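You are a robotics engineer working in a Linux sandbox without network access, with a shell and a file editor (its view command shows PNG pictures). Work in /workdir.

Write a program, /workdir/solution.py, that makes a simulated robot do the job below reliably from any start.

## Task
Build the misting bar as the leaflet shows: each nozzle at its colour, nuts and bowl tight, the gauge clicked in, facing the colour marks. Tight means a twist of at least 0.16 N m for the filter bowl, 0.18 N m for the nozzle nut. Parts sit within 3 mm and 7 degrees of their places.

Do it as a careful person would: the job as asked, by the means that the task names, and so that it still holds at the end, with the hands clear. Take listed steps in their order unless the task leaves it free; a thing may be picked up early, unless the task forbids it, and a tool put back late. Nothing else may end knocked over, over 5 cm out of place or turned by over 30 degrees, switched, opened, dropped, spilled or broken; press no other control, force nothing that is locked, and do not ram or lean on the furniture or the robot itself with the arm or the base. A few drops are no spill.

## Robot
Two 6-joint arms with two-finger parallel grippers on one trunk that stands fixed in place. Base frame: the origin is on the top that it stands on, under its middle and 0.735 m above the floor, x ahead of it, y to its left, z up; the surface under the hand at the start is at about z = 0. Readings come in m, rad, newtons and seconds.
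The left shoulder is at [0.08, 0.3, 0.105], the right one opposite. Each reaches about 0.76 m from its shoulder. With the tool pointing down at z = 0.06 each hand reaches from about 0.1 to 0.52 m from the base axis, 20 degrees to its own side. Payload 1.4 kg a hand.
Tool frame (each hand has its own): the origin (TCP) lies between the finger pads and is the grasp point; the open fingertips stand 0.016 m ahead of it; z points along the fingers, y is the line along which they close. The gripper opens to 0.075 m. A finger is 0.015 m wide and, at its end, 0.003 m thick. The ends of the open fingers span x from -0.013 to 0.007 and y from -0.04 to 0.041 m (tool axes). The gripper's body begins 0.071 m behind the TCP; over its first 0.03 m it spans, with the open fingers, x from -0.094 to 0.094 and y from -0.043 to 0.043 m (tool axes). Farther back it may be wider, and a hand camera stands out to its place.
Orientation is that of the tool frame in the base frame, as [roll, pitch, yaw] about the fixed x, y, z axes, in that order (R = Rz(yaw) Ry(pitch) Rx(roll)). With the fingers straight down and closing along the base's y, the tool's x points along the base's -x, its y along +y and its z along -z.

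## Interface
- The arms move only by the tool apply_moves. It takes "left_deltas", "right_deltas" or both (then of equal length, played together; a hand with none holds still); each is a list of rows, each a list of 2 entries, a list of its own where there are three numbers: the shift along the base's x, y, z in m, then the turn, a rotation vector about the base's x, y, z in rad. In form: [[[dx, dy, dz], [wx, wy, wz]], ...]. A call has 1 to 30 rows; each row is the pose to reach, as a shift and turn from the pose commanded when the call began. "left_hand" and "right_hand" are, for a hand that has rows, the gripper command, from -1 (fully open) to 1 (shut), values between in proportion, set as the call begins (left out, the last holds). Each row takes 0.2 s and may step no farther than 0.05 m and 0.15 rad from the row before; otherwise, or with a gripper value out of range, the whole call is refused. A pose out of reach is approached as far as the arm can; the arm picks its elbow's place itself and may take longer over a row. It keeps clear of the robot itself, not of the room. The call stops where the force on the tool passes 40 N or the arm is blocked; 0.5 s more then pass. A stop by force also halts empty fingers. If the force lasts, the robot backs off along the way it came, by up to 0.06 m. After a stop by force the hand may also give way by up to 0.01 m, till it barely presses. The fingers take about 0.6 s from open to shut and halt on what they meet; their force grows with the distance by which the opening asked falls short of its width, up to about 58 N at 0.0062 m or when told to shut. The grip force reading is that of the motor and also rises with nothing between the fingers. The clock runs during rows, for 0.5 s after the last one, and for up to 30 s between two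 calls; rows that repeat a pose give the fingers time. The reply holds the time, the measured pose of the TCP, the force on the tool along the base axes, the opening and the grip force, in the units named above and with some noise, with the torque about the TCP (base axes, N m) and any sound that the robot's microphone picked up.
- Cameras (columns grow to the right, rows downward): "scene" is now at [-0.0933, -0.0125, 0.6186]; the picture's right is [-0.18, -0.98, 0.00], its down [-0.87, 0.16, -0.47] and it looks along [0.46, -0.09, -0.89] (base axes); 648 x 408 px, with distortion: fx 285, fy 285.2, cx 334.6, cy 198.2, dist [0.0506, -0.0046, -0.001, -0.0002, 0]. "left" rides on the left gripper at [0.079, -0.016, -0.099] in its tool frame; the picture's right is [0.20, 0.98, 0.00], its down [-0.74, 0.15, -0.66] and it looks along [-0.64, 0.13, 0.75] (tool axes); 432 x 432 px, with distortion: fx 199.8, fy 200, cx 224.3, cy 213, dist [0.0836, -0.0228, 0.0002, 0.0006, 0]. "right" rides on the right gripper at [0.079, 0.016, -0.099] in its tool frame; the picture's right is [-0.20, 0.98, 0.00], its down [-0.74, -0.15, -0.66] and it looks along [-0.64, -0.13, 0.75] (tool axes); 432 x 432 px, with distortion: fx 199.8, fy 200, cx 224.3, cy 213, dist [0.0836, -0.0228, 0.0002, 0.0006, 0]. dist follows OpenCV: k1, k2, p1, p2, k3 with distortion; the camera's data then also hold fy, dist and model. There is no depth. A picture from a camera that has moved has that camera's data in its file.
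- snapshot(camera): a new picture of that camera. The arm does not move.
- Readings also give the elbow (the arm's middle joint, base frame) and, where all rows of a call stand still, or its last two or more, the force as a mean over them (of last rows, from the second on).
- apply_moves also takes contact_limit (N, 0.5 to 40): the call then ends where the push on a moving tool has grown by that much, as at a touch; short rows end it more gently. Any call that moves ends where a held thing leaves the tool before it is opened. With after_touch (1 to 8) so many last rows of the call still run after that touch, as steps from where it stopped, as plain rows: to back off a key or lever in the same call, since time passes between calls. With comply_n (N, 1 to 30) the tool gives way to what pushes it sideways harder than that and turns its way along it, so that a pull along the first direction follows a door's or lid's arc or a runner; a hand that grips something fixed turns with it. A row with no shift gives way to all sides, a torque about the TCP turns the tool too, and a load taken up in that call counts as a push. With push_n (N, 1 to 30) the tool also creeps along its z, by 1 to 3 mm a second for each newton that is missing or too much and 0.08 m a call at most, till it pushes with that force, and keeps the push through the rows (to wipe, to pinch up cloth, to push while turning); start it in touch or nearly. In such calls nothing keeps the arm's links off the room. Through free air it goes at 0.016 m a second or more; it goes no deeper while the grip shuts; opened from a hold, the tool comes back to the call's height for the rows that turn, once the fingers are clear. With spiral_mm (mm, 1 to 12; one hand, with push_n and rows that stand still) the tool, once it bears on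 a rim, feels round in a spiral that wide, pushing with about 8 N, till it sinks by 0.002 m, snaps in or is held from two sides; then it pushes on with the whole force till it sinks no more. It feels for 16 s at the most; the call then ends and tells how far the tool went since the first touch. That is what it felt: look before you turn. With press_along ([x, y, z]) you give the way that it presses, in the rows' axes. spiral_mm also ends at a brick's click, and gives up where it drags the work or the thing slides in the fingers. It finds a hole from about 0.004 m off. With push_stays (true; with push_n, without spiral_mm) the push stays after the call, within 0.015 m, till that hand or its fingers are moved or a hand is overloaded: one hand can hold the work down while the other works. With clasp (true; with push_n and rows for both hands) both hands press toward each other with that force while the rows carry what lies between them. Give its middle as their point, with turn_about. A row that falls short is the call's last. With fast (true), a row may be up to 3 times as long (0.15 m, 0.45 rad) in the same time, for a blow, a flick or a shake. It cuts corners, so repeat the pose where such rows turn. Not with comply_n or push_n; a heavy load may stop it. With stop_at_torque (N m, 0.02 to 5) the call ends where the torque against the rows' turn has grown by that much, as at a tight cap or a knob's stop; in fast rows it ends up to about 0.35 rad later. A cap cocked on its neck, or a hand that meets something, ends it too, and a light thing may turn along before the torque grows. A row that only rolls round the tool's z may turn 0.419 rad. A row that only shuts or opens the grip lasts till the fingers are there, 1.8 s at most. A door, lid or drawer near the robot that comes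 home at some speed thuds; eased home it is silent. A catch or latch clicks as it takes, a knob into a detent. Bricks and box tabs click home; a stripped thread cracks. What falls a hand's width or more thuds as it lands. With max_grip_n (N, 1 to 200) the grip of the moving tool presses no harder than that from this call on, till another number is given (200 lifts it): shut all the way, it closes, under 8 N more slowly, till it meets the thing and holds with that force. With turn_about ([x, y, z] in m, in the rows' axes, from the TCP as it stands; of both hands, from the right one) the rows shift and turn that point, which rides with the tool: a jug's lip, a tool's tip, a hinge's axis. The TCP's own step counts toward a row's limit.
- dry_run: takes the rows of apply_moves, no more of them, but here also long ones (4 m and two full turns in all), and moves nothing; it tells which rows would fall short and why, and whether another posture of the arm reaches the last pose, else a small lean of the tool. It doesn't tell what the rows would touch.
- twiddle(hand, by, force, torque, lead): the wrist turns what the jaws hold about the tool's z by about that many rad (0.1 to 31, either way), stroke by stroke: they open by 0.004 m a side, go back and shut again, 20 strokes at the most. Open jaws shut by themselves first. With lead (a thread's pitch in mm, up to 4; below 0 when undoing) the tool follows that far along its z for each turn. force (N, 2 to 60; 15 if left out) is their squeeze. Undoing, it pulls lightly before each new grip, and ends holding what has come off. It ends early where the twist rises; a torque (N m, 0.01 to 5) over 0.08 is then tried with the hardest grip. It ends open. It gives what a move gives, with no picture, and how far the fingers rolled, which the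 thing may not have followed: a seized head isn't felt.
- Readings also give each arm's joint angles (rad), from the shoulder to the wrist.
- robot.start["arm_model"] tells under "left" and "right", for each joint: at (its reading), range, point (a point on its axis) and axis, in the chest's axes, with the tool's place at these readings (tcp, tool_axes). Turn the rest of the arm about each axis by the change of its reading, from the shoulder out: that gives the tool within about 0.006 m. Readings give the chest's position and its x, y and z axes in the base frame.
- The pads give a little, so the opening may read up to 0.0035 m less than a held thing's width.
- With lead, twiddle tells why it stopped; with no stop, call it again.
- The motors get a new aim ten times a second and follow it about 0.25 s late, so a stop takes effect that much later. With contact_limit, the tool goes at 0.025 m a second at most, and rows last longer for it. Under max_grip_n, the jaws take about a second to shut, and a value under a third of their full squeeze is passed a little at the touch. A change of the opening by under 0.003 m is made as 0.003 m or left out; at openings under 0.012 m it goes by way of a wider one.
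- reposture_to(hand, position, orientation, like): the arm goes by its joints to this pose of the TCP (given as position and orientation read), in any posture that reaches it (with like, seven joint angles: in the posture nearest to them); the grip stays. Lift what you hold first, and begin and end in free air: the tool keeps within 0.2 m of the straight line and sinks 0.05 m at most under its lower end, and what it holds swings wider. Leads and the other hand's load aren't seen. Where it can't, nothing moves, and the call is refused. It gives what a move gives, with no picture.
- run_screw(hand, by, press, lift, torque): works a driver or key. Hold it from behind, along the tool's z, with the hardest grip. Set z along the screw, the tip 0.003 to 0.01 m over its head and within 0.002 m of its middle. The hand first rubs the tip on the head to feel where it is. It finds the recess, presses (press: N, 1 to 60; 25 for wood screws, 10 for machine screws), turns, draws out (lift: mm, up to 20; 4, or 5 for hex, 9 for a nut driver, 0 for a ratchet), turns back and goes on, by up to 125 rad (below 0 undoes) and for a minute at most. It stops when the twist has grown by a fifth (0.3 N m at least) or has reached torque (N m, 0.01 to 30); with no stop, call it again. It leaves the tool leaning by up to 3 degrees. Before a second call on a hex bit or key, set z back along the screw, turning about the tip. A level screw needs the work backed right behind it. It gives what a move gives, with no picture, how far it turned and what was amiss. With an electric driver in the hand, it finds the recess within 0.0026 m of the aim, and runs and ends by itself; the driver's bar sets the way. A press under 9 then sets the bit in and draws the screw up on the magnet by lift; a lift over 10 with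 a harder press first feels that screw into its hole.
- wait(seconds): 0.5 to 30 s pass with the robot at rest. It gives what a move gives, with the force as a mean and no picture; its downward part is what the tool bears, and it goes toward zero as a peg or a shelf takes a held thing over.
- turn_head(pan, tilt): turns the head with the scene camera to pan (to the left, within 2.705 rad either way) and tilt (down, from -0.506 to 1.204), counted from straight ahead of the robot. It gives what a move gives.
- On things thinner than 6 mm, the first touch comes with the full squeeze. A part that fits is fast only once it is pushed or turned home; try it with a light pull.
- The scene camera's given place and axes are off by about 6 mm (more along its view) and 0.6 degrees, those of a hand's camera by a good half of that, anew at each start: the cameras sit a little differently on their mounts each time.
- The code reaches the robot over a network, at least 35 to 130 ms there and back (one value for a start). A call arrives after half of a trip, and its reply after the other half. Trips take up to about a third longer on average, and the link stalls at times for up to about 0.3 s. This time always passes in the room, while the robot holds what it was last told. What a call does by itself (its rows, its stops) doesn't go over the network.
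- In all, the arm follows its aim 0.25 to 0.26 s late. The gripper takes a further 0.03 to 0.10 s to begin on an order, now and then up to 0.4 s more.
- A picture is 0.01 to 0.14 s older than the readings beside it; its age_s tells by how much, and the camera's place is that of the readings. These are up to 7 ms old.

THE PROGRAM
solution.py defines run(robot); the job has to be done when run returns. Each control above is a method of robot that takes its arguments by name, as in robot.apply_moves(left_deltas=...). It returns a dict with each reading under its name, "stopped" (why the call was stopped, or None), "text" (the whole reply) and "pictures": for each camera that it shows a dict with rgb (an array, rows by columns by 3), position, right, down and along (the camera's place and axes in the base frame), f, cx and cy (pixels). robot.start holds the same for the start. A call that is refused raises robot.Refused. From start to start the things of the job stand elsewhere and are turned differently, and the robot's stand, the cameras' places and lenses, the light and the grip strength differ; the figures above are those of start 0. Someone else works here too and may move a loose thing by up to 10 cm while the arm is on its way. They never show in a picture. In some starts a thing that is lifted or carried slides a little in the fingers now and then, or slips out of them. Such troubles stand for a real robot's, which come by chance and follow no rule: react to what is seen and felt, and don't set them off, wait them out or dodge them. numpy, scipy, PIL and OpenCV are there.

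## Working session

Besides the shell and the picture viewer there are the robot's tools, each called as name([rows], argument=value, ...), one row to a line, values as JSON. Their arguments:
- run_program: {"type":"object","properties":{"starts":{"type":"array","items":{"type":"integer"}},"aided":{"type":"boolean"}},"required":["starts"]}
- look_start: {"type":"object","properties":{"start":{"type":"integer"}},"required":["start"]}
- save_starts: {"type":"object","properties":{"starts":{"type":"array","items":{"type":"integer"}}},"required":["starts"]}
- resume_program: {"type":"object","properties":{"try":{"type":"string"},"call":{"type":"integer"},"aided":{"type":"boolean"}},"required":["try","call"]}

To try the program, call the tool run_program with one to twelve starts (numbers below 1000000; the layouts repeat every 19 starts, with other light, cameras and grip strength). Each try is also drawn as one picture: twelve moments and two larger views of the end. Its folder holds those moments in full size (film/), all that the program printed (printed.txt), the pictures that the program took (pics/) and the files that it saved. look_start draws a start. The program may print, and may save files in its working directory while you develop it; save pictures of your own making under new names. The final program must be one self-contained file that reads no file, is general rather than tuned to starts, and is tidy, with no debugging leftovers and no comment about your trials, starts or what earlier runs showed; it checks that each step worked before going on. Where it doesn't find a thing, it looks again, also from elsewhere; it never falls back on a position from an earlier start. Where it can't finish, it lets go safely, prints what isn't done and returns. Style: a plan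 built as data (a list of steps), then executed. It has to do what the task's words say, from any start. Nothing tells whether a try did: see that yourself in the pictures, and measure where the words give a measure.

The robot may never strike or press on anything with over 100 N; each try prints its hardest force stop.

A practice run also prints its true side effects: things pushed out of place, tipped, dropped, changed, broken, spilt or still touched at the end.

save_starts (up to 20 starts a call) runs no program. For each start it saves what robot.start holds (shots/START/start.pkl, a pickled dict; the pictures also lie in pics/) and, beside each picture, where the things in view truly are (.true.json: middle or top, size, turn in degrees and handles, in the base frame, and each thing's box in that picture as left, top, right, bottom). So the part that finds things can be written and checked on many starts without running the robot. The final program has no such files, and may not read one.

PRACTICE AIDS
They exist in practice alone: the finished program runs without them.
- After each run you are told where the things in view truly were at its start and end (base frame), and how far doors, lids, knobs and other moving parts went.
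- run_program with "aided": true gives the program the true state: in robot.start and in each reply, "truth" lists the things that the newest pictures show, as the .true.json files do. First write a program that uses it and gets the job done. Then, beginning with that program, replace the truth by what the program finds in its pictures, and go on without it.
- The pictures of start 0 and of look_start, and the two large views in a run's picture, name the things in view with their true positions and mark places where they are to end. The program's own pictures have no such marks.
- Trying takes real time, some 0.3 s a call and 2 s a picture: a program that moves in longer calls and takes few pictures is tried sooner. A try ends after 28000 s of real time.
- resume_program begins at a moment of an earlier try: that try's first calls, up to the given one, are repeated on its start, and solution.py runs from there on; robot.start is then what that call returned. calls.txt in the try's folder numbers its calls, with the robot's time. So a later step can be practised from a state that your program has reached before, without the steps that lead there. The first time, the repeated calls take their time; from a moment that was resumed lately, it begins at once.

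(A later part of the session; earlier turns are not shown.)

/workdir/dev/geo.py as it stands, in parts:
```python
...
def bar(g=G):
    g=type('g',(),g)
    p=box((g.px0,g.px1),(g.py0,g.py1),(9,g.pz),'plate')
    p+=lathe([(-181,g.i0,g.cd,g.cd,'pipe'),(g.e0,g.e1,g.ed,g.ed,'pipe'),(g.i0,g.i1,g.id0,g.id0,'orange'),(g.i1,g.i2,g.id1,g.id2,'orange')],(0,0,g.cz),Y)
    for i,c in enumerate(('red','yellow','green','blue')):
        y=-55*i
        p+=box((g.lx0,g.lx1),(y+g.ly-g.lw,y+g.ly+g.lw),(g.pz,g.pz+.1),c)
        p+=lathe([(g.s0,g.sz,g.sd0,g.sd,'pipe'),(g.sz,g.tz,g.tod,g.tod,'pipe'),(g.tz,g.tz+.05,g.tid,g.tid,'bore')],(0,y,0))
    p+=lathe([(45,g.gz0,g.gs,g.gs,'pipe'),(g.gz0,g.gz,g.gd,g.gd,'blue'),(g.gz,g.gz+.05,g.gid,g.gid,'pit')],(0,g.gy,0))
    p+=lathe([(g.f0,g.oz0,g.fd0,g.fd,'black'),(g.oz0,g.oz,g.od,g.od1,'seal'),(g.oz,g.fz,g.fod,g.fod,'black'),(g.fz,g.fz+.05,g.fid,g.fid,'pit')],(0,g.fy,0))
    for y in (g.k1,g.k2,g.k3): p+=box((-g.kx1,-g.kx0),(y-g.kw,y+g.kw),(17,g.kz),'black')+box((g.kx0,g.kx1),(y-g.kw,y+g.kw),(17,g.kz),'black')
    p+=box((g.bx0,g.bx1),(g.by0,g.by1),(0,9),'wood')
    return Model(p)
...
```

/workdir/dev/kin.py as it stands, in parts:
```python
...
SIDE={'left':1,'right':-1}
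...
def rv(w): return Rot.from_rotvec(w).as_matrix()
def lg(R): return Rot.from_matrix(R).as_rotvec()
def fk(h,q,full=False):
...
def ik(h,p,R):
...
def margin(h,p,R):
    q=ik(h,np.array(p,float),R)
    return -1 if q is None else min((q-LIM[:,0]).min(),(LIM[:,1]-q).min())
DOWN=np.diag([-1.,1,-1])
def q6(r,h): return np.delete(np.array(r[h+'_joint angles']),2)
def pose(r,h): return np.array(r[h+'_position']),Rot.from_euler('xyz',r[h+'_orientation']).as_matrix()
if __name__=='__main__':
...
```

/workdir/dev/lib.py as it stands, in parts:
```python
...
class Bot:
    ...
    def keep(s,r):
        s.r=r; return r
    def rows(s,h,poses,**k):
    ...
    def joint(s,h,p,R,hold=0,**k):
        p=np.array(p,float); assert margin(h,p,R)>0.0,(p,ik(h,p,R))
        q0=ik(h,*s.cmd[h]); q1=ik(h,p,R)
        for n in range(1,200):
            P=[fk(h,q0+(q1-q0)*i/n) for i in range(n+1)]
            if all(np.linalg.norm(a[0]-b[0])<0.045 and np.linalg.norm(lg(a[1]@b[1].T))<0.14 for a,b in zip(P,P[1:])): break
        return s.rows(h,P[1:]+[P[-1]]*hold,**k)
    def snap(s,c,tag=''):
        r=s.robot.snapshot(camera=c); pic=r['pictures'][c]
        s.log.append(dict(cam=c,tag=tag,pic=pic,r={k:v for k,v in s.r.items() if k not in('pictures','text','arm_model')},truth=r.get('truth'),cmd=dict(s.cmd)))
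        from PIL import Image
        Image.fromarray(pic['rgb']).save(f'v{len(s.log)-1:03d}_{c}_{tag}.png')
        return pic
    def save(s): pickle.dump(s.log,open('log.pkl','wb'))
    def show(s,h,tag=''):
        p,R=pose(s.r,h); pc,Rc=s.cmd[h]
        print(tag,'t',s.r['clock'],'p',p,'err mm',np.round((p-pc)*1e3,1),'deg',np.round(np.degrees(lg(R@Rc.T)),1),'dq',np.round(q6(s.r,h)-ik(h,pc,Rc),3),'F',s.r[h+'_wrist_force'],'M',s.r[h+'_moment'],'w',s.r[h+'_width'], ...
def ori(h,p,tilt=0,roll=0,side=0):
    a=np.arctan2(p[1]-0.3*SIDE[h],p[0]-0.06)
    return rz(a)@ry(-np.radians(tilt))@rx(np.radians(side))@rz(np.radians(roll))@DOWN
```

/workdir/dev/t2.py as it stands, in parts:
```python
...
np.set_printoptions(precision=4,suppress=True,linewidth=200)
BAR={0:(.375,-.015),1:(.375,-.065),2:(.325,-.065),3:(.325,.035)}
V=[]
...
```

```bash
cd /workdir/dev; python3 - <<'E'
import json
g=json.load(open('g.json'))
zs='pz tz sz s0 gz gz0 fz oz oz0 f0 cz kz'.split()
tz=g['tz']
for k in g: g[k]=79+(g[k]-tz)*56/55 if k in zs else g[k]*56/55
g.update(bx0=-186,bx1=144,by0=-442,by1=418,kx0=8)
json.dump(g,open('g.json','w'))
s=open('geo.py').read().replace('y=-55*i','y=-56*i').replace("(9,g.pz),'plate'","(11,g.pz),'plate'").replace("(-181,g.i0","(-184,g.i0").replace("(17,g.kz)","(19,g.kz)")
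open('geo.py','w').write(s)
s=open('t2.py').read()
s=s.replace("BAR={0:(.375,-.015),1:(.375,-.065),2:(.325,-.065),3:(.325,.035)}","BAR={0:(.376,-.008),1:(.376,-.058),2:(.326,-.058),3:(.326,.042)}").replace("*1.5","*1.2").replace("rnd<3","rnd<1")
open('t2.py','w').write(s)
E
export OMP_NUM_THREADS=1; time python3 t2.py 4
cat > t3.py <<'E'
import pickle
from vis import *
from scipy.optimize import least_squares
np.set_printoptions(precision=2,suppress=True,linewidth=200)
C=pickle.load(open('cal.pkl','rb'))
CAMP={h:np.array([.079,-.016*SIDE[h],-.099]) for h in SIDE}
def torques(h,q):
    p,R,P,A=fk(h,q,True)
    com=[(P[1]+P[2])/2,(P[2]+P[3])/2,(P[3]+P[4])/2,P[4],P[4]+R@[0.005,0,.06]]; m=[1.47,.98,.47,.4,.6]
    return np.array([sum(np.cross(com[k]-P[j],[0,0,-9.81*m[k]])@A[j] for k in range(max(j-1,0),5)) for j in range(6)])
for s in range(4):
  for h in SIDE:
    D=[c for c in C if c['s']==s and c['h']==h and c['q']>.5 and c['run'].startswith('004')]
    Q=[ik(h,*pose(c['r'],h)) for c in D]; T=[torques(h,q) for q in Q]; cp=np.mean([c['cp'] for c in D],0); cR=D[0]['cR']
    def res(x,mode):
        o=[]
        for c,q,t in zip(D,Q,T):
            dq=x[:6].copy()
            if mode>0: dq[1:5]+=x[12:16]*t[1:5]
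            if mode>1: dq[1:5]+=x[16:20]*np.tanh(t[1:5]/.05)
            p,R=fk(h,q+dq); o.append(np.r_[(c['p']-p-R@(cp+x[6:9]))*1e3,np.degrees(lg(c['R']@(R@rv(x[9:12])@cR).T))*3])
        return np.r_[np.ravel(o),x[:6]/.03,x[6:9]/.003,x[9:12]/.006,x[12:]/.03]
    print(s,h,len(D),'raw',np.sqrt((res(np.zeros(20),0)[:6*len(D)].reshape(-1,6)**2).mean(0))/[1,1,1,3,3,3])
    for mode in (0,1,2):
        f=least_squares(res,np.zeros(20),args=(mode,),loss='soft_l1',x_scale=.01); x=f.x
        print('   ',np.sqrt((f.fun[:6*len(D)].reshape(-1,6)**2).mean(0))/[1,1,1,3,3,3],'dq',np.degrees(x[:6]),'cam',x[6:9]*1e3,np.degrees(x[9:12]),'flex',np.degrees(x[12:]))
print(np.array(T))
E
python3 t3.py
```

```text
3 [0.522  0.608  0.6364 0.6816] {'lx0': -47.1, 'lx1': -23.2, 'lw': 21.0, 'pz': 18.6, 'px0': -50.4, 'px1': 39.0, 'py0': -201.3, 'py1': 177.8, 'tz': 78.3, 'tid': 12.2, 'tod': 18.9, 'sz': 60.1, 'sd': 30.0, 'sd0': 26.8, 's0': 30.7, 'gy': 60.1, 'gz': 73.8, 'gd': 17.7, 'gid': 8.5, 'gz0': 58.6, 'gs': 21.7, 'fy': 128.1, 'fz': 78.3, 'fid': 24.6, 'fod': 34.6, 'oz': 66.4, 'oz0': 65.0, 'od': 44.7, 'od1': 46.1, 'fd': 48.9, 'fd0': 45.3, 'f0': 21.8, 'cz': 42.4, 'cd': 25.1, 'ly': -0.0, 'kx0': 2.5, 'kx1': 16.5, 'kw': 4.4, 'kz': 47.4, 'k1': 87.9, 'k2': -28.1, 'k3': -140.1, 'e0': -201.4, 'e1': -184.1, 'ed': 29.2, 'i0': 158.0, 'i1': 164.0, 'i2': 185.9, 'id0': 23.8, 'id1': 17.8, 'id2': 13.2, 'bx0': -184.7, 'bx1': 142.8, 'by0': -439.5, 'by1': 415.7}
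0 left 14 raw [2.61 2.13 4.53 2.26 2.62 1.08]
    [1.07 0.58 0.73 0.2  0.15 0.15] dq [ 1.29  0.37  0.02 -0.36  3.13 -1.09] cam [-0.21  0.04 -4.09] [-0.22 -0.08  0.04] flex [0. 0. 0. 0. 0. 0. 0. 0.]
    [0.99 0.6  0.68 0.19 0.13 0.14] dq [ 1.3   0.08 -1.38 -0.27  3.11 -1.08] cam [-0.16  0.12 -3.61] [-0.23 -0.06  0.03] flex [ 0.03  0.26 -0.01  0.8   0.    0.    0.    0.  ]
    [0.99 0.6  0.67 0.19 0.13 0.14] dq [ 1.3   0.02 -0.89 -0.12  3.13 -1.08] cam [-0.15  0.12 -3.58] [-0.22 -0.06  0.03] flex [ 0.04  0.33 -0.07  1.2   0.02 -0.89 -0.12 -0.06]
0 right 14 raw [3.81 7.96 4.66 1.01 4.02 1.13]
    [0.9  2.4  2.97 0.3  0.16 0.23] dq [-1.66  2.12 -1.93  3.45 -1.63  0.09] cam [ 1.59 -2.3  -0.19] [-0.21  0.05  0.06] flex [0. 0. 0. 0. 0. 0. 0. 0.]
    [0.83 2.47 1.99 0.37 0.27 0.23] dq [-1.66  2.81 -5.12  3.54 -1.63  0.09] cam [ 1.52 -2.23 -0.54] [-0.21  0.05  0.06] flex [-0.11  0.62 -0.44  0.11  0.    0.    0.    0.  ]
    [0.81 2.46 1.96 0.37 0.27 0.23] dq [-1.66  1.39 -2.99  1.82 -1.63  0.09] cam [ 1.56 -2.21 -0.38] [-0.21  0.05  0.06] flex [-0.1   0.77 -0.55 -0.19  1.39 -2.99  1.82  0.05]
1 left 14 raw [11.01  5.17  6.98  3.89  0.61  0.44]
    [1.07 1.75 2.07 0.25 0.18 0.17] dq [-0.58  1.67 -1.34  2.18  1.88 -1.7 ] cam [-1.2   3.91  4.76] [-0.22  0.34 -0.02] flex [0. 0. 0. 0. 0. 0. 0. 0.]
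    [1.01 1.65 1.48 0.31 0.23 0.16] dq [-0.54  2.1  -4.28  2.2   1.89 -1.65] cam [-1.21  4.25  5.53] [-0.24  0.32 -0.02] flex [-0.06  0.52  0.23  0.66  0.    0.    0.    0.  ]
    [1.   1.66 1.42 0.31 0.24 0.15] dq [-0.53  1.07 -2.42  1.15  1.9  -1.65] cam [-1.23  4.27  5.63] [-0.24  0.31 -0.02] flex [-0.07  0.62  0.13  0.24  1.07 -2.42  1.15  0.07]
1 right 14 raw [8.34 2.6  4.24 1.   1.95 0.47]
    [0.97 1.38 1.12 0.37 0.19 0.18] dq [ 1.14 -1.12  2.38 -3.    1.72  1.09] cam [  4.21   0.24 -13.24] [ 0.1  -0.01  0.04] flex [0. 0. 0. 0. 0. 0. 0. 0.]
    [0.96 1.5  0.68 0.43 0.17 0.17] dq [ 1.11 -1.76  3.19 -2.97  1.66  1.07] cam [  4.24   0.27 -12.78] [0.12 0.   0.04] flex [ 0.1  -0.17  0.21  0.2   0.    0.    0.    0.  ]
    [0.94 1.49 0.6  0.44 0.19 0.18] dq [ 1.11 -0.9   1.86 -2.4   1.66  1.06] cam [  4.19   0.31 -12.77] [0.11 0.01 0.04] flex [ 0.1  -0.27  0.48 -0.1  -0.9   1.86 -0.67  0.06]
2 left 14 raw [6.86 3.63 2.17 2.81 0.54 0.24]
    [1.13 1.21 0.94 0.28 0.24 0.17] dq [-0.63  0.92 -1.15  2.44  1.22 -1.45] cam [-1.16  0.5   3.03] [ 0.2  -0.07  0.03] flex [0. 0. 0. 0. 0. 0. 0. 0.]
    [0.98 1.24 0.67 0.35 0.19 0.16] dq [-0.6   1.42 -1.54  1.76  1.16 -1.44] cam [-0.84  0.69  2.79] [ 0.14 -0.04  0.03] flex [-0.06  0.06  0.96 -0.3   0.    0.    0.    0.  ]
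    [0.97 1.22 0.64 0.36 0.18 0.16] dq [-0.61  0.71 -1.15  0.94  1.15 -1.44] cam [-0.82  0.66  2.77] [ 0.14 -0.05  0.03] flex [-0.06  0.19  0.81  0.08  0.71 -1.15  0.94 -0.07]
2 right 14 raw [3.81 4.99 2.18 3.47 1.27 0.99]
    [0.96 2.39 2.86 0.26 0.21 0.27] dq [-0.49  1.95 -1.38  2.46  1.64 -1.85] cam [0.45 1.76 0.89] [-0.09 -0.18 -0.09] flex [0. 0. 0. 0. 0. 0. 0. 0.]
    [0.97 2.22 1.64 0.34 0.19 0.27] dq [ -0.53   2.1  -10.19   2.9    1.66  -1.88] cam [0.51 2.1  1.34] [-0.11 -0.18 -0.1 ] flex [-0.04  1.69 -1.08 -0.29  0.    0.    0.    0.  ]
    [0.94 2.2  1.68 0.33 0.17 0.27] dq [-0.5   2.03 -5.22  2.9   1.67 -1.84] cam [0.56 2.   1.5 ] [-0.12 -0.19 -0.1 ] flex [-0.04  1.73 -1.08 -0.51  0.12 -5.22  0.07  0.04]
3 left 11 raw [9.66 6.41 3.13 1.67 0.89 5.25]
    [1.04 1.48 1.06 0.28 0.21 0.29] dq [ 0.59 -1.38  2.88 -2.82  1.19  5.81] cam [-1.75  0.85 -4.2 ] [-0.08 -0.11 -0.09] flex [0. 0. 0. 0. 0. 0. 0. 0.]
    [1.02 1.54 0.94 0.28 0.22 0.29] dq [ 0.62 -2.06  0.56 -2.67  1.21  5.85] cam [-1.83  1.03 -3.62] [-0.08 -0.05 -0.09] flex [ 0.09  0.43 -0.16  0.32  0.    0.    0.    0.  ]
    [1.01 1.53 0.95 0.28 0.2  0.29] dq [ 0.63 -1.04  0.38 -2.86  1.19  5.85] cam [-1.85  1.05 -3.58] [-0.09 -0.05 -0.09] flex [ 0.09  0.39 -0.16  0.04 -1.04  0.38  0.2   0.06]
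3 right 14 raw [5.55 4.02 3.76 1.43 2.25 3.4 ]
    [0.89 0.63 0.55 0.32 0.24 0.25] dq [ 0.76 -0.03  0.75 -1.34  0.63 -3.37] cam [-3.85  1.05  0.48] [ 0.44  0.11 -0.1 ] flex [0. 0. 0. 0. 0. 0. 0. 0.]
    [0.75 0.76 0.53 0.28 0.25 0.24] dq [ 0.74 -0.2  -0.36 -1.32  0.69 -3.39] cam [-3.43  1.31  1.29] [ 0.37  0.14 -0.11] flex [ 0.03  0.17  0.43 -0.13  0.    0.    0.    0.  ]
    [0.78 0.77 0.54 0.28 0.22 0.24] dq [ 0.74 -0.11 -0.29 -1.27  0.64 -3.39] cam [-3.48  1.28  1.38] [ 0.4   0.12 -0.11] flex [ 0.03  0.21  0.28 -0.65 -0.11 -0.29  0.07  0.1 ]
[[ 0.    6.94  4.96  0.16 -0.08  0.01]
 [ 0.    5.46  5.4   0.55 -0.14  0.  ]
 [ 0.    5.96  5.32  0.47 -0.    0.  ]
 [ 0.    6.99  5.03  0.23  0.01  0.  ]
 [ 0.    2.62  5.65  0.8  -0.01 -0.01]
 [ 0.    8.32  5.15  0.33  0.05  0.  ]
 [ 0.    8.06  4.81 -0.03  0.12 -0.01]
 [ 0.    2.79  5.44  0.62 -0.02 -0.01]
 [ 0.    4.04  5.54  0.69  0.1  -0.01]
 [ 0.    3.27  5.44  0.6   0.07  0.  ]
 [ 0.    6.74  4.93  0.08 -0.11  0.01]
 [ 0.    5.86  5.3   0.45  0.07  0.  ]
 [ 0.    8.15  4.74 -0.11  0.09 -0.01]
 [ 0.    4.63  5.41  0.59  0.02 -0.01]]
real	1m19.379s
user	1m16.328s
sys	0m1.788s
```

```bash
cd /workdir/dev; cat > t3.py <<'E'
import pickle
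from vis import *
from scipy.optimize import least_squares
np.set_printoptions(precision=2,suppress=True,linewidth=220)
C=pickle.load(open('cal.pkl','rb'))
def torques(h,q):
    p,R,P,A=fk(h,q,True)
    com=[(P[1]+P[2])/2,(P[2]+P[3])/2,(P[3]+P[4])/2,P[4],P[4]+R@[0.005,0,.06]]; m=[1.47,.98,.47,.4,.6]
    return np.array([sum(np.cross(com[k]-P[j],[0,0,-9.81*m[k]])@A[j] for k in range(max(j-1,0),5)) for j in range(6)])
for s in range(4):
  for h in SIDE:
    D=[c for c in C if c['s']==s and c['h']==h and c['q']>.5 and c['run'].startswith('004')]
    Q=[ik(h,*pose(c['r'],h)) for c in D]; T=[torques(h,q) for q in Q]; cp=np.mean([c['cp'] for c in D],0); cR=D[0]['cR']
    def res(x,mode):
        o=[]
        for c,q,t in zip(D,Q,T):
            dq=x[:6].copy()
            if mode>0: dq[1:5]+=x[15:19]*t[1:5]
            p,R=fk(h,q+dq); o.append(np.r_[(c['p']-p-x[12:15]-R@(cp+x[6:9]))*1e3,np.degrees(lg(c['R']@(R@rv(x[9:12])@cR).T))*3]*2)
        return np.r_[np.ravel(o),x[:6]/.04,x[6:9]/.003,x[9:12]/.006,x[12:]/.03]
    for mode in (0,1):
        f=least_squares(res,np.zeros(19),args=(mode,),loss='soft_l1',x_scale=.01); x=f.x
        print(s,h[0],np.sqrt((f.fun[:6*len(D)].reshape(-1,6)**2).mean(0))/[1,1,1,3,3,3]/2,'dq',np.degrees(x[:6]),'cam',x[6:9]*1e3,np.degrees(x[9:12]),'base',x[12:15]*1e3,'flex',np.degrees(x[15:]) if mode else '')
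E
python3 t3.py
```

```text
0 l [0.81 0.46 0.75 0.17 0.1  0.13] dq [ 0.86  0.18  0.3  -0.42  2.97 -1.46] cam [-0.01 -0.04 -4.72] [-0.24 -0.12  0.03] base [-1.35 -2.92 -0.33] flex 
0 l [0.8  0.49 0.7  0.16 0.09 0.13] dq [ 0.91 -0.14 -0.7  -0.27  2.96 -1.43] cam [ 0.03  0.05 -4.41] [-0.25 -0.09  0.03] base [-1.06 -2.94 -0.98] flex [0.03 0.16 0.08 0.84]
0 r [0.35 0.5  0.64 0.15 0.14 0.19] dq [-0.36 -0.07  0.96  2.71 -1.4   1.29] cam [ 1.85 -0.45 -3.36] [-0.03  0.14  0.04] base [14.47 -0.91 -0.32] flex 
0 r [0.33 0.5  0.61 0.14 0.12 0.2 ] dq [-0.32 -0.36  0.83  2.74 -1.4   1.32] cam [ 1.9  -0.38 -3.01] [-0.02  0.11  0.04] base [15.01 -0.87 -0.2 ] flex [0.03 0.04 0.07 0.76]
1 l [0.62 0.64 0.83 0.15 0.09 0.16] dq [ 0.11 -0.69  0.81  2.6   2.29 -1.14] cam [-1.09  4.71  0.18] [-0.19  0.23 -0.05] base [11.68 -8.09 -6.89] flex 
1 l [0.61 0.67 0.65 0.12 0.08 0.15] dq [ 0.1  -1.21 -1.3   2.89  2.32 -1.15] cam [-1.09  4.69  0.52] [-0.17  0.28 -0.05] base [11.81 -8.43 -7.72] flex [ 0.05  0.37 -0.16  1.11]
1 r [0.57 0.45 0.78 0.21 0.13 0.16] dq [ 0.33  0.12 -0.39 -1.3   1.6   0.34] cam [ 3.68  0.28 -9.73] [ 0.05 -0.04  0.01] base [-7.59  1.94 -2.93] flex 
1 r [0.62 0.45 0.82 0.16 0.1  0.17] dq [ 0.3   0.16 -0.47 -1.32  1.64  0.3 ] cam [ 3.73  0.32 -9.56] [ 0.07 -0.05  0.01] base [-7.98  1.94 -2.98] flex [ 0.01 -0.02  0.39 -1.05]
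2 l [0.6  0.45 0.31 0.1  0.12 0.17] dq [ 0.71  0.09  0.32  1.92  1.97 -0.42] cam [-1.16  1.46  0.39] [ 0.25 -0.13 -0.02] base [ 9.43 -0.99 -0.18] flex 
2 l [0.59 0.46 0.28 0.08 0.1  0.18] dq [ 0.74  0.02  0.39  1.82  1.99 -0.4 ] cam [-1.13  1.51  0.61] [ 0.25 -0.12 -0.03] base [ 9.55 -0.99 -0.25] flex [ 0.   -0.02  0.23  0.84]
2 r [0.39 0.67 0.34 0.15 0.19 0.25] dq [ 0.45  0.2  -0.21  3.16  1.68 -1.05] cam [ 0.95  4.13 -2.65] [ 0.11 -0.11 -0.09] base [11.89  1.42 -4.23] flex 
2 r [0.32 0.49 0.32 0.14 0.17 0.25] dq [ 0.6  -0.27 -0.86  2.78  1.64 -0.91] cam [ 0.92  3.92 -1.7 ] [ 0.2  -0.01 -0.08] base [12.49  1.36 -2.29] flex [0.07 0.2  0.47 0.26]
3 l [0.62 0.54 1.08 0.17 0.16 0.26] dq [-0.16  0.05  0.14 -1.41  0.93  5.15] cam [-1.99  1.68 -3.78] [-0.09 -0.16 -0.08] base [-8.19  1.63 -4.31] flex 
3 l [0.53 0.47 0.99 0.13 0.14 0.27] dq [-0.16  0.24 -2.87 -1.31  0.91  5.16] cam [-2.03  1.86 -2.33] [-0.13 -0.18 -0.09] base [-8.91  2.51 -3.77] flex [-0.01  0.5   0.27  0.04]
3 r [0.64 0.52 0.66 0.18 0.16 0.22] dq [-0.04 -0.18 -0.22 -0.25  0.45 -4.12] cam [-4.86  0.86 -0.62] [ 0.28  0.17 -0.08] base [-2.98  3.82 -6.18] flex 
3 r [0.56 0.46 0.67 0.14 0.12 0.22] dq [-0.1  -0.51 -0.86 -0.4   0.5  -4.17] cam [-4.4   1.03  0.29] [ 0.2   0.22 -0.08] base [-2.93  4.22 -5.51] flex [ 0.04  0.12  0.52 -0.06]
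```

```bash
cd /workdir
cat > solution.py <<'E'
import sys; sys.path.insert(0,'/workdir/dev')
from lib import *
import os
def run(robot):
    S=int(os.getcwd().split('start')[-1])
    b=Bot(robot); rng=np.random.default_rng(S); out=[]
    h='right'
    for hh in SIDE:
        p=np.array([0.3,0.25*SIDE[hh],0.15]); R=ori(hh,p,12)
        b.keep(robot.reposture_to(hand=hh,position=list(p),orientation=list(Rot.from_matrix(R).as_euler('xyz')))); b.cmd[hh]=(p,R)
        for g in (-1,-.6,-.2,0.2,.6,1,-1):
            b.rows(hh,[b.cmd[hh]]*3,**{hh+'_hand':g}); b.snap(hh,'fing')
    p=np.array([0.36,-0.2,0.125]); R=ori(h,p,8); b.joint(h,p,R); q0=ik(h,p,R)
    def do(tag,qs):
        b.rows(h,[fk(h,q) for q in qs]); q=(ik(h,*pose(b.r,h))+q6(b.r,h))/2
        out.append((tag,qs[-1],q,pose(b.r,h),b.r[h+'_wrist_force'],b.r[h+'_moment'],b.r['clock']))
    sg=np.array([1,1,1,-1,1,1]); fr=np.array([.009,.021,.018,.014,.016,.015])
    for tag,prof in [('a',[-3.5,-3.5,0]),('b',[-3.5,-3.5,-2.5,-1.5,-.7,0]),('c',[-5,-5,-3,-1.5,-.5,0,0]),('d',[-3,2.4,-1.9,1.6,-1.3,1.1,-.9,.6,-.3,0]),('e',[-3,-3,0,0,0])]:
        for k in range(8):
            q=q0+rng.uniform(-.004,.004,6)
            do(tag,[q+x*sg*fr for x in prof])
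    # small follow-up steps
    for k in range(6):
        do('f0',[q0+x*sg*fr for x in [-3.5,-3.5,-2.5,-1.5,-.7,0]])
        for j in range(1,7): do(f'f{j}',[q0+.002*j*sg])
    # pulses
    for amp in (.2,.4,.6,.8,1.,1.3):
        do('p0',[q0+x*sg*fr for x in [-3.5,-3.5,-2.5,-1.5,-.7,0]])
        for j in range(3): do(f'p{amp}',[q0+amp*sg*fr,q0-.5*sg*fr,q0-.5*sg*fr,q0-.1*sg*fr])
    for k in range(3): 
        b.keep(robot.wait(seconds=3)); out.append(('w',q0,ik(h,*pose(b.r,h)),pose(b.r,h),0,0,0))
    pickle.dump(out,open('servo.pkl','wb')); b.save()
E
```

```text
(no output)
```

run_program(starts=[0,3])

```text
start 0: the program crashed; ended at 50 s after 48 calls; force stops 0; side effects: none; picture: runs/005_start0/film.png
truly, at the start (base frame, m): filter screen middle [0.222, 0.119, 0.036], turned -11.0 degrees; thimble strainer middle [0.307, 0.239, 0.02], turned -88.0 degrees; red mist nozzle middle [0.292, -0.364, 0.025], turned 70.0 degrees; thimble strainer middle [0.202, 0.2, 0.02], turned 98.0 degrees; yellow mist nozzle middle [0.206, -0.284, 0.016], turned -66.0 degrees; thimble strainer middle [0.168, 0.202, 0.011], turned -76.0 degrees; green mist nozzle middle [0.304, -0.406, 0.025], turned 21.0 degrees; thimble strainer middle [0.193, 0.314, 0.02], turned -158.0 degrees; blue mist nozzle middle [0.279, -0.302, 0.025], turned -166.0 degrees; filter bowl middle [0.397, 0.304, 0.033], turned 38.0 degrees; pressure gauge middle [0.465, 0.25, 0.047], turned -65.0 degrees; nozzle nut middle [0.352, -0.257, 0.02], turned 88.0 degrees; nozzle nut middle [0.344, -0.374, 0.02], turned -100.0 degrees; nozzle nut middle [0.401, -0.298, 0.02], turned 70.0 degrees; nozzle nut middle [0.497, -0.32, 0.02], turned 89.0 degrees; yellow t-shirt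 middle [0.337, -0.561, 0.031], its own corners (two of the hem, then the upper outer ends) [[0.348, -0.593, 0.009], [0.355, -0.567, 0.001], [0.423, -0.503, 0.001], [0.237, -0.588, 0.002]], the middle of its top edge [0.32, -0.517, 0.002], 21% lying open
truly, at the end (base frame, m): filter screen middle [0.222, 0.119, 0.036], turned -11.0 degrees; thimble strainer middle [0.307, 0.239, 0.02], turned -88.0 degrees; red mist nozzle middle [0.292, -0.364, 0.025], turned 70.0 degrees; thimble strainer middle [0.202, 0.2, 0.02], turned 98.0 degrees; yellow mist nozzle middle [0.206, -0.284, 0.016], turned -66.0 degrees; thimble strainer middle [0.168, 0.202, 0.011], turned -76.0 degrees; green mist nozzle middle [0.304, -0.406, 0.025], turned 21.0 degrees; thimble strainer middle [0.193, 0.314, 0.02], turned -158.0 degrees; blue mist nozzle middle [0.279, -0.302, 0.025], turned -166.0 degrees; filter bowl middle [0.397, 0.304, 0.033], turned 38.0 degrees; pressure gauge middle [0.465, 0.25, 0.047], turned -65.0 degrees; nozzle nut middle [0.352, -0.257, 0.02], turned 88.0 degrees; nozzle nut middle [0.344, -0.374, 0.02], turned -100.0 degrees; nozzle nut middle [0.401, -0.298, 0.02], turned 70.0 degrees; nozzle nut middle [0.497, -0.32, 0.02], turned 89.0 degrees; misting bar middle [0.37, -0.016, 0.044], turned -90.0 degrees
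Traceback (most recent call last):
  File "solution.py", line 21, in run
    do(tag,[q+x*sg*fr for x in prof])
    ~~^^^^^^^^^^^^^^^^^^^^^^^^^^^^^^^
  File "solution.py", line 15, in do
    b.rows(h,[fk(h,q) for q in qs]); q=(ik(h,*pose(b.r,h))+q6(b.r,h))/2
    ~~~~~~^^^^^^^^^^^^^^^^^^^^^^^^^
  File "/workdir/dev/lib.py", line 14, in rows
    r=s.keep(s.robot.apply_moves(**{h+'_deltas':rows},**k))
             ~~~~~~~~~~~~~~~~~~~^^^^^^^^^^^^^^^^^^^^^^^^^^
Refused: row 1 steps farther than a row can; nothing moved

start 3: the program crashed; ended at 49 s after 48 calls; force stops 0; side effects: none; picture: runs/005_start3/film.png
truly, at the start (base frame, m): filter screen middle [0.277, 0.284, 0.036], turned -63.0 degrees; thimble strainer middle [0.351, 0.298, 0.02], turned -176.0 degrees; red mist nozzle middle [0.152, -0.315, 0.016], turned -83.0 degrees; thimble strainer middle [0.232, 0.206, 0.02], turned -15.0 degrees; yellow mist nozzle middle [0.267, -0.238, 0.025], turned -80.0 degrees; thimble strainer middle [0.353, 0.333, 0.02], turned -28.0 degrees; thimble strainer middle [0.249, 0.383, 0.02], turned 172.0 degrees; blue mist nozzle middle [0.155, -0.265, 0.016], turned 76.0 degrees; filter bowl middle [0.301, 0.393, 0.033], turned -7.0 degrees; pressure gauge middle [0.479, 0.365, 0.017], turned 7.0 degrees; nozzle nut middle [0.318, -0.264, 0.02], turned -100.0 degrees; nozzle nut middle [0.302, -0.331, 0.02], turned -107.0 degrees; nozzle nut middle [0.412, -0.196, 0.02], turned 28.0 degrees; nozzle nut middle [0.456, -0.362, 0.02], turned 79.0 degrees; yellow t-shirt middle [0.287, -0.511, 0.031], its own corners (two of the hem, then the upper outer ends) [[0.298, -0.543, 0.009], [0.305, -0.517, 0.001], [0.373, -0.453, 0.001], [0.187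, -0.538, 0.002]], the middle of its top edge [0.27, -0.467, 0.002], 21% lying open; misting bar middle [0.32, 0.034, 0.044], turned -90.0 degrees
truly, at the end (base frame, m): filter screen middle [0.277, 0.284, 0.036], turned -63.0 degrees; thimble strainer middle [0.351, 0.298, 0.02], turned -176.0 degrees; red mist nozzle middle [0.152, -0.315, 0.016], turned -83.0 degrees; thimble strainer middle [0.232, 0.206, 0.02], turned -15.0 degrees; yellow mist nozzle middle [0.267, -0.238, 0.025], turned -80.0 degrees; thimble strainer middle [0.353, 0.333, 0.02], turned -28.0 degrees; green mist nozzle middle [0.224, -0.383, 0.025], turned -84.0 degrees; thimble strainer middle [0.249, 0.383, 0.02], turned 172.0 degrees; blue mist nozzle middle [0.155, -0.265, 0.016], turned 76.0 degrees; filter bowl middle [0.301, 0.393, 0.033], turned -7.0 degrees; pressure gauge middle [0.479, 0.365, 0.017], turned 7.0 degrees; nozzle nut middle [0.318, -0.264, 0.02], turned -100.0 degrees; nozzle nut middle [0.302, -0.331, 0.02], turned -107.0 degrees; nozzle nut middle [0.412, -0.196, 0.02], turned 28.0 degrees; nozzle nut middle [0.456, -0.362, 0.02], turned 79.0 degrees; misting bar middle [0.32, 0.034, 0.044], turned -90.0 degrees
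Traceback (most recent call last):
  File "solution.py", line 21, in run
    do(tag,[q+x*sg*fr for x in prof])
    ~~^^^^^^^^^^^^^^^^^^^^^^^^^^^^^^^
  File "solution.py", line 15, in do
    b.rows(h,[fk(h,q) for q in qs]); q=(ik(h,*pose(b.r,h))+q6(b.r,h))/2
    ~~~~~~^^^^^^^^^^^^^^^^^^^^^^^^^
  File "/workdir/dev/lib.py", line 14, in rows
    r=s.keep(s.robot.apply_moves(**{h+'_deltas':rows},**k))
             ~~~~~~~~~~~~~~~~~~~^^^^^^^^^^^^^^^^^^^^^^^^^^
Refused: row 1 steps farther than a row can; nothing moved
```

```bash
cd /workdir/dev; cat > t4.py <<'E'
import pickle,sys
from kin import *
np.set_printoptions(precision=1,suppress=True,linewidth=220)
sg=np.array([1,1,1,-1,1,1])
for s in (0,3):
    O=pickle.load(open(f'/workdir/runs/005_start{s}/servo.pkl','rb'))
    for t in 'abcde':
        D=[o for o in O if o[0]==t][1:]
        E=np.array([(o[1]-o[2])*sg for o in D])*1e3; P=np.array([o[3][0]-fk('right',o[1])[0] for o in D])*1e3
        print(s,t,E.mean(0),E.std(0),'pos',P.mean(0),P.std(0))
    q0=[o for o in O if o[0]=='f0'][0][1]
    for o in [o for o in O if o[0][0]=='f'][:14]+[o for o in O if o[0][0] in 'pw']:
        if s==0: print(o[0],(o[2]-q0)*sg*1e3)
E
python3 t4.py
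```

```text
Traceback (most recent call last):
  File "/workdir/dev/t4.py", line 6, in <module>
    O=pickle.load(open(f'/workdir/runs/005_start{s}/servo.pkl','rb'))
                  ~~~~^^^^^^^^^^^^^^^^^^^^^^^^^^^^^^^^^^^^^^^^^^^^^^
FileNotFoundError: [Errno 2] No such file or directory: '/workdir/runs/005_start0/servo.pkl'
```

```bash
cd /workdir; sed -i 's/sg=np.array(\[1,1,1,-1,1,1\])/sg=np.array([1,1,1,-1,1,-1])/; s/\[-5,-5,-3,-1.5,-.5,0,0\]/[-3,-5,-3,-1.5,-.5,0,0]/; s/\[-3,2.4,-1.9/[-2.2,2.1,-1.8/' solution.py dev/t4.py; sed -i 's/005_start/006_start/' dev/t4.py
```

```text
(no output)
```

run_program(starts=[0,3])

```text
start 0: the program crashed; ended at 66 s after 56 calls; force stops 0; side effects: none; picture: runs/006_start0/film.png
truly, at the start (base frame, m): filter screen middle [0.222, 0.119, 0.036], turned -11.0 degrees; thimble strainer middle [0.307, 0.239, 0.02], turned -88.0 degrees; red mist nozzle middle [0.292, -0.364, 0.025], turned 70.0 degrees; thimble strainer middle [0.202, 0.2, 0.02], turned 98.0 degrees; yellow mist nozzle middle [0.206, -0.284, 0.016], turned -66.0 degrees; thimble strainer middle [0.168, 0.202, 0.011], turned -76.0 degrees; green mist nozzle middle [0.304, -0.406, 0.025], turned 21.0 degrees; thimble strainer middle [0.193, 0.314, 0.02], turned -158.0 degrees; blue mist nozzle middle [0.279, -0.302, 0.025], turned -166.0 degrees; filter bowl middle [0.397, 0.304, 0.033], turned 38.0 degrees; pressure gauge middle [0.465, 0.25, 0.047], turned -65.0 degrees; nozzle nut middle [0.352, -0.257, 0.02], turned 88.0 degrees; nozzle nut middle [0.344, -0.374, 0.02], turned -100.0 degrees; nozzle nut middle [0.401, -0.298, 0.02], turned 70.0 degrees; nozzle nut middle [0.497, -0.32, 0.02], turned 89.0 degrees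; yellow t-shirt middle [0.337, -0.561, 0.031], its own corners (two of the hem, then the upper outer ends) [[0.348, -0.593, 0.009], [0.355, -0.567, 0.001], [0.423, -0.503, 0.001], [0.237, -0.588, 0.002]], the middle of its top edge [0.32, -0.517, 0.002], 21% lying open
truly, at the end (base frame, m): filter screen middle [0.222, 0.119, 0.036], turned -11.0 degrees; thimble strainer middle [0.307, 0.239, 0.02], turned -88.0 degrees; red mist nozzle middle [0.292, -0.364, 0.025], turned 70.0 degrees; thimble strainer middle [0.202, 0.2, 0.02], turned 98.0 degrees; yellow mist nozzle middle [0.206, -0.284, 0.016], turned -66.0 degrees; thimble strainer middle [0.168, 0.202, 0.011], turned -76.0 degrees; green mist nozzle middle [0.304, -0.406, 0.025], turned 21.0 degrees; thimble strainer middle [0.193, 0.314, 0.02], turned -158.0 degrees; blue mist nozzle middle [0.279, -0.302, 0.025], turned -166.0 degrees; filter bowl middle [0.397, 0.304, 0.033], turned 38.0 degrees; pressure gauge middle [0.465, 0.25, 0.047], turned -65.0 degrees; nozzle nut middle [0.352, -0.257, 0.02], turned 88.0 degrees; nozzle nut middle [0.344, -0.374, 0.02], turned -100.0 degrees; nozzle nut middle [0.401, -0.298, 0.02], turned 70.0 degrees; nozzle nut middle [0.497, -0.32, 0.02], turned 89.0 degrees; misting bar middle [0.37, -0.016, 0.044], turned -90.0 degrees
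Traceback (most recent call last):
  File "solution.py", line 21, in run
    do(tag,[q+x*sg*fr for x in prof])
    ~~^^^^^^^^^^^^^^^^^^^^^^^^^^^^^^^
  File "solution.py", line 15, in do
    b.rows(h,[fk(h,q) for q in qs]); q=(ik(h,*pose(b.r,h))+q6(b.r,h))/2
    ~~~~~~^^^^^^^^^^^^^^^^^^^^^^^^^
  File "/workdir/dev/lib.py", line 14, in rows
    r=s.keep(s.robot.apply_moves(**{h+'_deltas':rows},**k))
             ~~~~~~~~~~~~~~~~~~~^^^^^^^^^^^^^^^^^^^^^^^^^^
Refused: row 2 steps farther than a row can; nothing moved

start 3: the program crashed; ended at 64 s after 56 calls; force stops 0; side effects: none; picture: runs/006_start3/film.png
truly, at the start (base frame, m): filter screen middle [0.277, 0.284, 0.036], turned -63.0 degrees; thimble strainer middle [0.351, 0.298, 0.02], turned -176.0 degrees; red mist nozzle middle [0.152, -0.315, 0.016], turned -83.0 degrees; thimble strainer middle [0.232, 0.206, 0.02], turned -15.0 degrees; yellow mist nozzle middle [0.267, -0.238, 0.025], turned -80.0 degrees; thimble strainer middle [0.353, 0.333, 0.02], turned -28.0 degrees; thimble strainer middle [0.249, 0.383, 0.02], turned 172.0 degrees; blue mist nozzle middle [0.155, -0.265, 0.016], turned 76.0 degrees; filter bowl middle [0.301, 0.393, 0.033], turned -7.0 degrees; pressure gauge middle [0.479, 0.365, 0.017], turned 7.0 degrees; nozzle nut middle [0.318, -0.264, 0.02], turned -100.0 degrees; nozzle nut middle [0.302, -0.331, 0.02], turned -107.0 degrees; nozzle nut middle [0.412, -0.196, 0.02], turned 28.0 degrees; nozzle nut middle [0.456, -0.362, 0.02], turned 79.0 degrees; yellow t-shirt middle [0.287, -0.511, 0.031], its own corners (two of the hem, then the upper outer ends) [[0.298, -0.543, 0.009], [0.305, -0.517, 0.001], [0.373, -0.453, 0.001], [0.187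, -0.538, 0.002]], the middle of its top edge [0.27, -0.467, 0.002], 21% lying open; misting bar middle [0.32, 0.034, 0.044], turned -90.0 degrees
truly, at the end (base frame, m): filter screen middle [0.277, 0.284, 0.036], turned -63.0 degrees; thimble strainer middle [0.351, 0.298, 0.02], turned -176.0 degrees; red mist nozzle middle [0.152, -0.315, 0.016], turned -83.0 degrees; thimble strainer middle [0.232, 0.206, 0.02], turned -15.0 degrees; yellow mist nozzle middle [0.267, -0.238, 0.025], turned -80.0 degrees; thimble strainer middle [0.353, 0.333, 0.02], turned -28.0 degrees; green mist nozzle middle [0.224, -0.383, 0.025], turned -84.0 degrees; thimble strainer middle [0.249, 0.383, 0.02], turned 172.0 degrees; blue mist nozzle middle [0.155, -0.265, 0.016], turned 76.0 degrees; filter bowl middle [0.301, 0.393, 0.033], turned -7.0 degrees; pressure gauge middle [0.479, 0.365, 0.017], turned 7.0 degrees; nozzle nut middle [0.318, -0.264, 0.02], turned -100.0 degrees; nozzle nut middle [0.302, -0.331, 0.02], turned -107.0 degrees; nozzle nut middle [0.412, -0.196, 0.02], turned 28.0 degrees; nozzle nut middle [0.456, -0.362, 0.02], turned 79.0 degrees; misting bar middle [0.32, 0.034, 0.044], turned -90.0 degrees
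Traceback (most recent call last):
  File "solution.py", line 21, in run
    do(tag,[q+x*sg*fr for x in prof])
    ~~^^^^^^^^^^^^^^^^^^^^^^^^^^^^^^^
  File "solution.py", line 15, in do
    b.rows(h,[fk(h,q) for q in qs]); q=(ik(h,*pose(b.r,h))+q6(b.r,h))/2
    ~~~~~~^^^^^^^^^^^^^^^^^^^^^^^^^
  File "/workdir/dev/lib.py", line 14, in rows
    r=s.keep(s.robot.apply_moves(**{h+'_deltas':rows},**k))
             ~~~~~~~~~~~~~~~~~~~^^^^^^^^^^^^^^^^^^^^^^^^^^
Refused: row 2 steps farther than a row can; nothing moved
```

```bash
cd /workdir/dev; python3 t4.py
```

```text
Traceback (most recent call last):
  File "/workdir/dev/t4.py", line 6, in <module>
    O=pickle.load(open(f'/workdir/runs/006_start{s}/servo.pkl','rb'))
                  ~~~~^^^^^^^^^^^^^^^^^^^^^^^^^^^^^^^^^^^^^^^^^^^^^^
FileNotFoundError: [Errno 2] No such file or directory: '/workdir/runs/006_start0/servo.pkl'
```

```bash
cd /workdir; cat > dev/mock.py <<'E'
import sys,os,pickle,runpy
sys.path.insert(0,'/workdir/dev')
from kin import *
class Mock:
    class Refused(Exception): pass
    def __init__(s,n):
        s.start=pickle.load(open(f'/workdir/shots/{n}/start.pkl','rb')); s.r=dict(s.start); s.c={h:pose(s.r,h) for h in SIDE}
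    def out(s):
        for h,(p,R) in s.c.items():
            s.r[h+'_position']=list(p); s.r[h+'_orientation']=list(Rot.from_matrix(R).as_euler('xyz')); s.r[h+'_joint angles']=list(np.insert(ik(h,p,R),2,0))
        return dict(s.r)
    def apply_moves(s,**k):
        for h in SIDE:
            rows=k.get(h+'_deltas')
            if not rows: continue
            assert 1<=len(rows)<=30
            p0,R0=s.c[h]; f=3 if k.get('fast') else 1
            for d,w in rows:
                p,R=p0+d,rv(w)@R0
                assert np.linalg.norm(p-s.c[h][0])<=.05*f and np.linalg.norm(lg(R@s.c[h][1].T))<=.15*f,'step'
                assert margin(h,p,R)>0,'reach'
                s.c[h]=(p,R)
            if h+'_hand' in k: s.r[h+'_width']=(1-k[h+'_hand'])*.0375
        return s.out()
    def reposture_to(s,hand,position,orientation,like=None):
        s.c[hand]=(np.array(position),Rot.from_euler('xyz',orientation).as_matrix()); return s.out()
    def snapshot(s,camera): return dict(pictures=s.start['pictures'])
    def __getattr__(s,n): return lambda **k:s.out()
n=int(sys.argv[1]); d=f'/tmp/mock_start{n}'; os.makedirs(d,exist_ok=True); os.chdir(d)
runpy.run_path('/workdir/solution.py')['run'](Mock(n)); print('mock ok')
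E
sed -i 's/b.rows(h,\[fk(h,q) for q in qs\]);/b.rows(h,[fk(h,q) for q in qs],**(dict(fast=True) if tag=="d" else {}));/' solution.py; python3 dev/mock.py 0; sed -i 's/006_start/007_start/' dev/t4.py
```

```text
Traceback (most recent call last):
  File "/workdir/dev/mock.py", line 30, in <module>
    runpy.run_path('/workdir/solution.py')['run'](Mock(n)); print('mock ok')
    ~~~~~~~~~~~~~~~~~~~~~~~~~~~~~~~~~~~~~~~~~~~~~^^^^^^^^^
  File "/workdir/solution.py", line 24, in run
    do('f0',[q0+x*sg*fr for x in [-3.5,-3.5,-2.5,-1.5,-.7,0]])
    ~~^^^^^^^^^^^^^^^^^^^^^^^^^^^^^^^^^^^^^^^^^^^^^^^^^^^^^^^^
  File "/workdir/solution.py", line 15, in do
    b.rows(h,[fk(h,q) for q in qs],**(dict(fast=True) if tag=="d" else {})); q=(ik(h,*pose(b.r,h))+q6(b.r,h))/2
    ~~~~~~^^^^^^^^^^^^^^^^^^^^^^^^^^^^^^^^^^^^^^^^^^^^^^^^^^^^^^^^^^^^^^^^^
  File "/workdir/dev/lib.py", line 14, in rows
    r=s.keep(s.robot.apply_moves(**{h+'_deltas':rows},**k))
             ~~~~~~~~~~~~~~~~~~~^^^^^^^^^^^^^^^^^^^^^^^^^^
  File "/workdir/dev/mock.py", line 20, in apply_moves
    assert np.linalg.norm(p-s.c[h][0])<=.05*f and np.linalg.norm(lg(R@s.c[h][1].T))<=.15*f,'step'
           ^^^^^^^^^^^^^^^^^^^^^^^^^^^^^^^^^^^^^^^^^^^^^^^^^^^^^^^^^^^^^^^^^^^^^^^^^^^^^^^
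AssertionError: step
```

```bash
cd /workdir; sed -i 's/\[-3.5,-3.5,-2.5,-1.5,-.7,0\]/[-2.5,-3.5,-2.5,-1.5,-.7,0]/g' solution.py; python3 dev/mock.py 0
```

```text
mock ok
```

run_program(starts=[0,3])

```text
start 0: the program ran to its end; ended at 184 s after 140 calls; force stops 0; side effects: none; picture: runs/007_start0/film.png
truly, at the start (base frame, m): filter screen middle [0.222, 0.119, 0.036], turned -11.0 degrees; thimble strainer middle [0.307, 0.239, 0.02], turned -88.0 degrees; red mist nozzle middle [0.292, -0.364, 0.025], turned 70.0 degrees; thimble strainer middle [0.202, 0.2, 0.02], turned 98.0 degrees; yellow mist nozzle middle [0.206, -0.284, 0.016], turned -66.0 degrees; thimble strainer middle [0.168, 0.202, 0.011], turned -76.0 degrees; green mist nozzle middle [0.304, -0.406, 0.025], turned 21.0 degrees; thimble strainer middle [0.193, 0.314, 0.02], turned -158.0 degrees; blue mist nozzle middle [0.279, -0.302, 0.025], turned -166.0 degrees; filter bowl middle [0.397, 0.304, 0.033], turned 38.0 degrees; pressure gauge middle [0.465, 0.25, 0.047], turned -65.0 degrees; nozzle nut middle [0.352, -0.257, 0.02], turned 88.0 degrees; nozzle nut middle [0.344, -0.374, 0.02], turned -100.0 degrees; nozzle nut middle [0.401, -0.298, 0.02], turned 70.0 degrees; nozzle nut middle [0.497, -0.32, 0.02], turned 89.0 degrees; yellow t-shirt middle [0.337, -0.561, 0.031], its own corners (two of the hem, then the upper outer ends) [[0.348, -0.593, 0.009], [0.355, -0.567, 0.001], [0.423, -0.503, 0.001], [0.237, -0.588, 0.002]], the middle of its top edge [0.32, -0.517, 0.002], 21% lying open
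truly, at the end (base frame, m): filter screen middle [0.222, 0.119, 0.036], turned -11.0 degrees; thimble strainer middle [0.307, 0.239, 0.02], turned -88.0 degrees; red mist nozzle middle [0.292, -0.364, 0.025], turned 70.0 degrees; thimble strainer middle [0.202, 0.2, 0.02], turned 98.0 degrees; yellow mist nozzle middle [0.206, -0.284, 0.016], turned -66.0 degrees; thimble strainer middle [0.168, 0.202, 0.011], turned -76.0 degrees; green mist nozzle middle [0.304, -0.406, 0.025], turned 21.0 degrees; thimble strainer middle [0.193, 0.314, 0.02], turned -158.0 degrees; blue mist nozzle middle [0.279, -0.302, 0.025], turned -166.0 degrees; filter bowl middle [0.397, 0.304, 0.033], turned 38.0 degrees; pressure gauge middle [0.465, 0.25, 0.047], turned -65.0 degrees; nozzle nut middle [0.352, -0.257, 0.02], turned 88.0 degrees; nozzle nut middle [0.344, -0.374, 0.02], turned -100.0 degrees; nozzle nut middle [0.401, -0.298, 0.02], turned 70.0 degrees; nozzle nut middle [0.497, -0.32, 0.02], turned 89.0 degrees; misting bar middle [0.37, -0.016, 0.044], turned -90.0 degrees

start 3: the program ran to its end; ended at 180 s after 140 calls; force stops 0; side effects: none; picture: runs/007_start3/film.png
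truly, at the start (base frame, m): filter screen middle [0.277, 0.284, 0.036], turned -63.0 degrees; thimble strainer middle [0.351, 0.298, 0.02], turned -176.0 degrees; red mist nozzle middle [0.152, -0.315, 0.016], turned -83.0 degrees; thimble strainer middle [0.232, 0.206, 0.02], turned -15.0 degrees; yellow mist nozzle middle [0.267, -0.238, 0.025], turned -80.0 degrees; thimble strainer middle [0.353, 0.333, 0.02], turned -28.0 degrees; thimble strainer middle [0.249, 0.383, 0.02], turned 172.0 degrees; blue mist nozzle middle [0.155, -0.265, 0.016], turned 76.0 degrees; filter bowl middle [0.301, 0.393, 0.033], turned -7.0 degrees; pressure gauge middle [0.479, 0.365, 0.017], turned 7.0 degrees; nozzle nut middle [0.318, -0.264, 0.02], turned -100.0 degrees; nozzle nut middle [0.302, -0.331, 0.02], turned -107.0 degrees; nozzle nut middle [0.412, -0.196, 0.02], turned 28.0 degrees; nozzle nut middle [0.456, -0.362, 0.02], turned 79.0 degrees; yellow t-shirt middle [0.287, -0.511, 0.031], its own corners (two of the hem, then the upper outer ends) [[0.298, -0.543, 0.009], [0.305, -0.517, 0.001], [0.373, -0.453, 0.001], [0.187, -0.538, 0.002]], the middle of its top edge [0.27, -0.467, 0.002], 21% lying open; misting bar middle [0.32, 0.034, 0.044], turned -90.0 degrees
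truly, at the end (base frame, m): filter screen middle [0.277, 0.284, 0.036], turned -63.0 degrees; thimble strainer middle [0.351, 0.298, 0.02], turned -176.0 degrees; red mist nozzle middle [0.152, -0.315, 0.016], turned -83.0 degrees; thimble strainer middle [0.232, 0.206, 0.02], turned -15.0 degrees; yellow mist nozzle middle [0.267, -0.238, 0.025], turned -80.0 degrees; thimble strainer middle [0.353, 0.333, 0.02], turned -28.0 degrees; green mist nozzle middle [0.224, -0.383, 0.025], turned -84.0 degrees; thimble strainer middle [0.249, 0.383, 0.02], turned 172.0 degrees; blue mist nozzle middle [0.155, -0.265, 0.016], turned 76.0 degrees; filter bowl middle [0.301, 0.393, 0.033], turned -7.0 degrees; pressure gauge middle [0.479, 0.365, 0.017], turned 7.0 degrees; nozzle nut middle [0.318, -0.264, 0.02], turned -100.0 degrees; nozzle nut middle [0.302, -0.331, 0.02], turned -107.0 degrees; nozzle nut middle [0.412, -0.196, 0.02], turned 28.0 degrees; nozzle nut middle [0.456, -0.362, 0.02], turned 79.0 degrees; misting bar middle [0.32, 0.034, 0.044], turned -90.0 degrees
```

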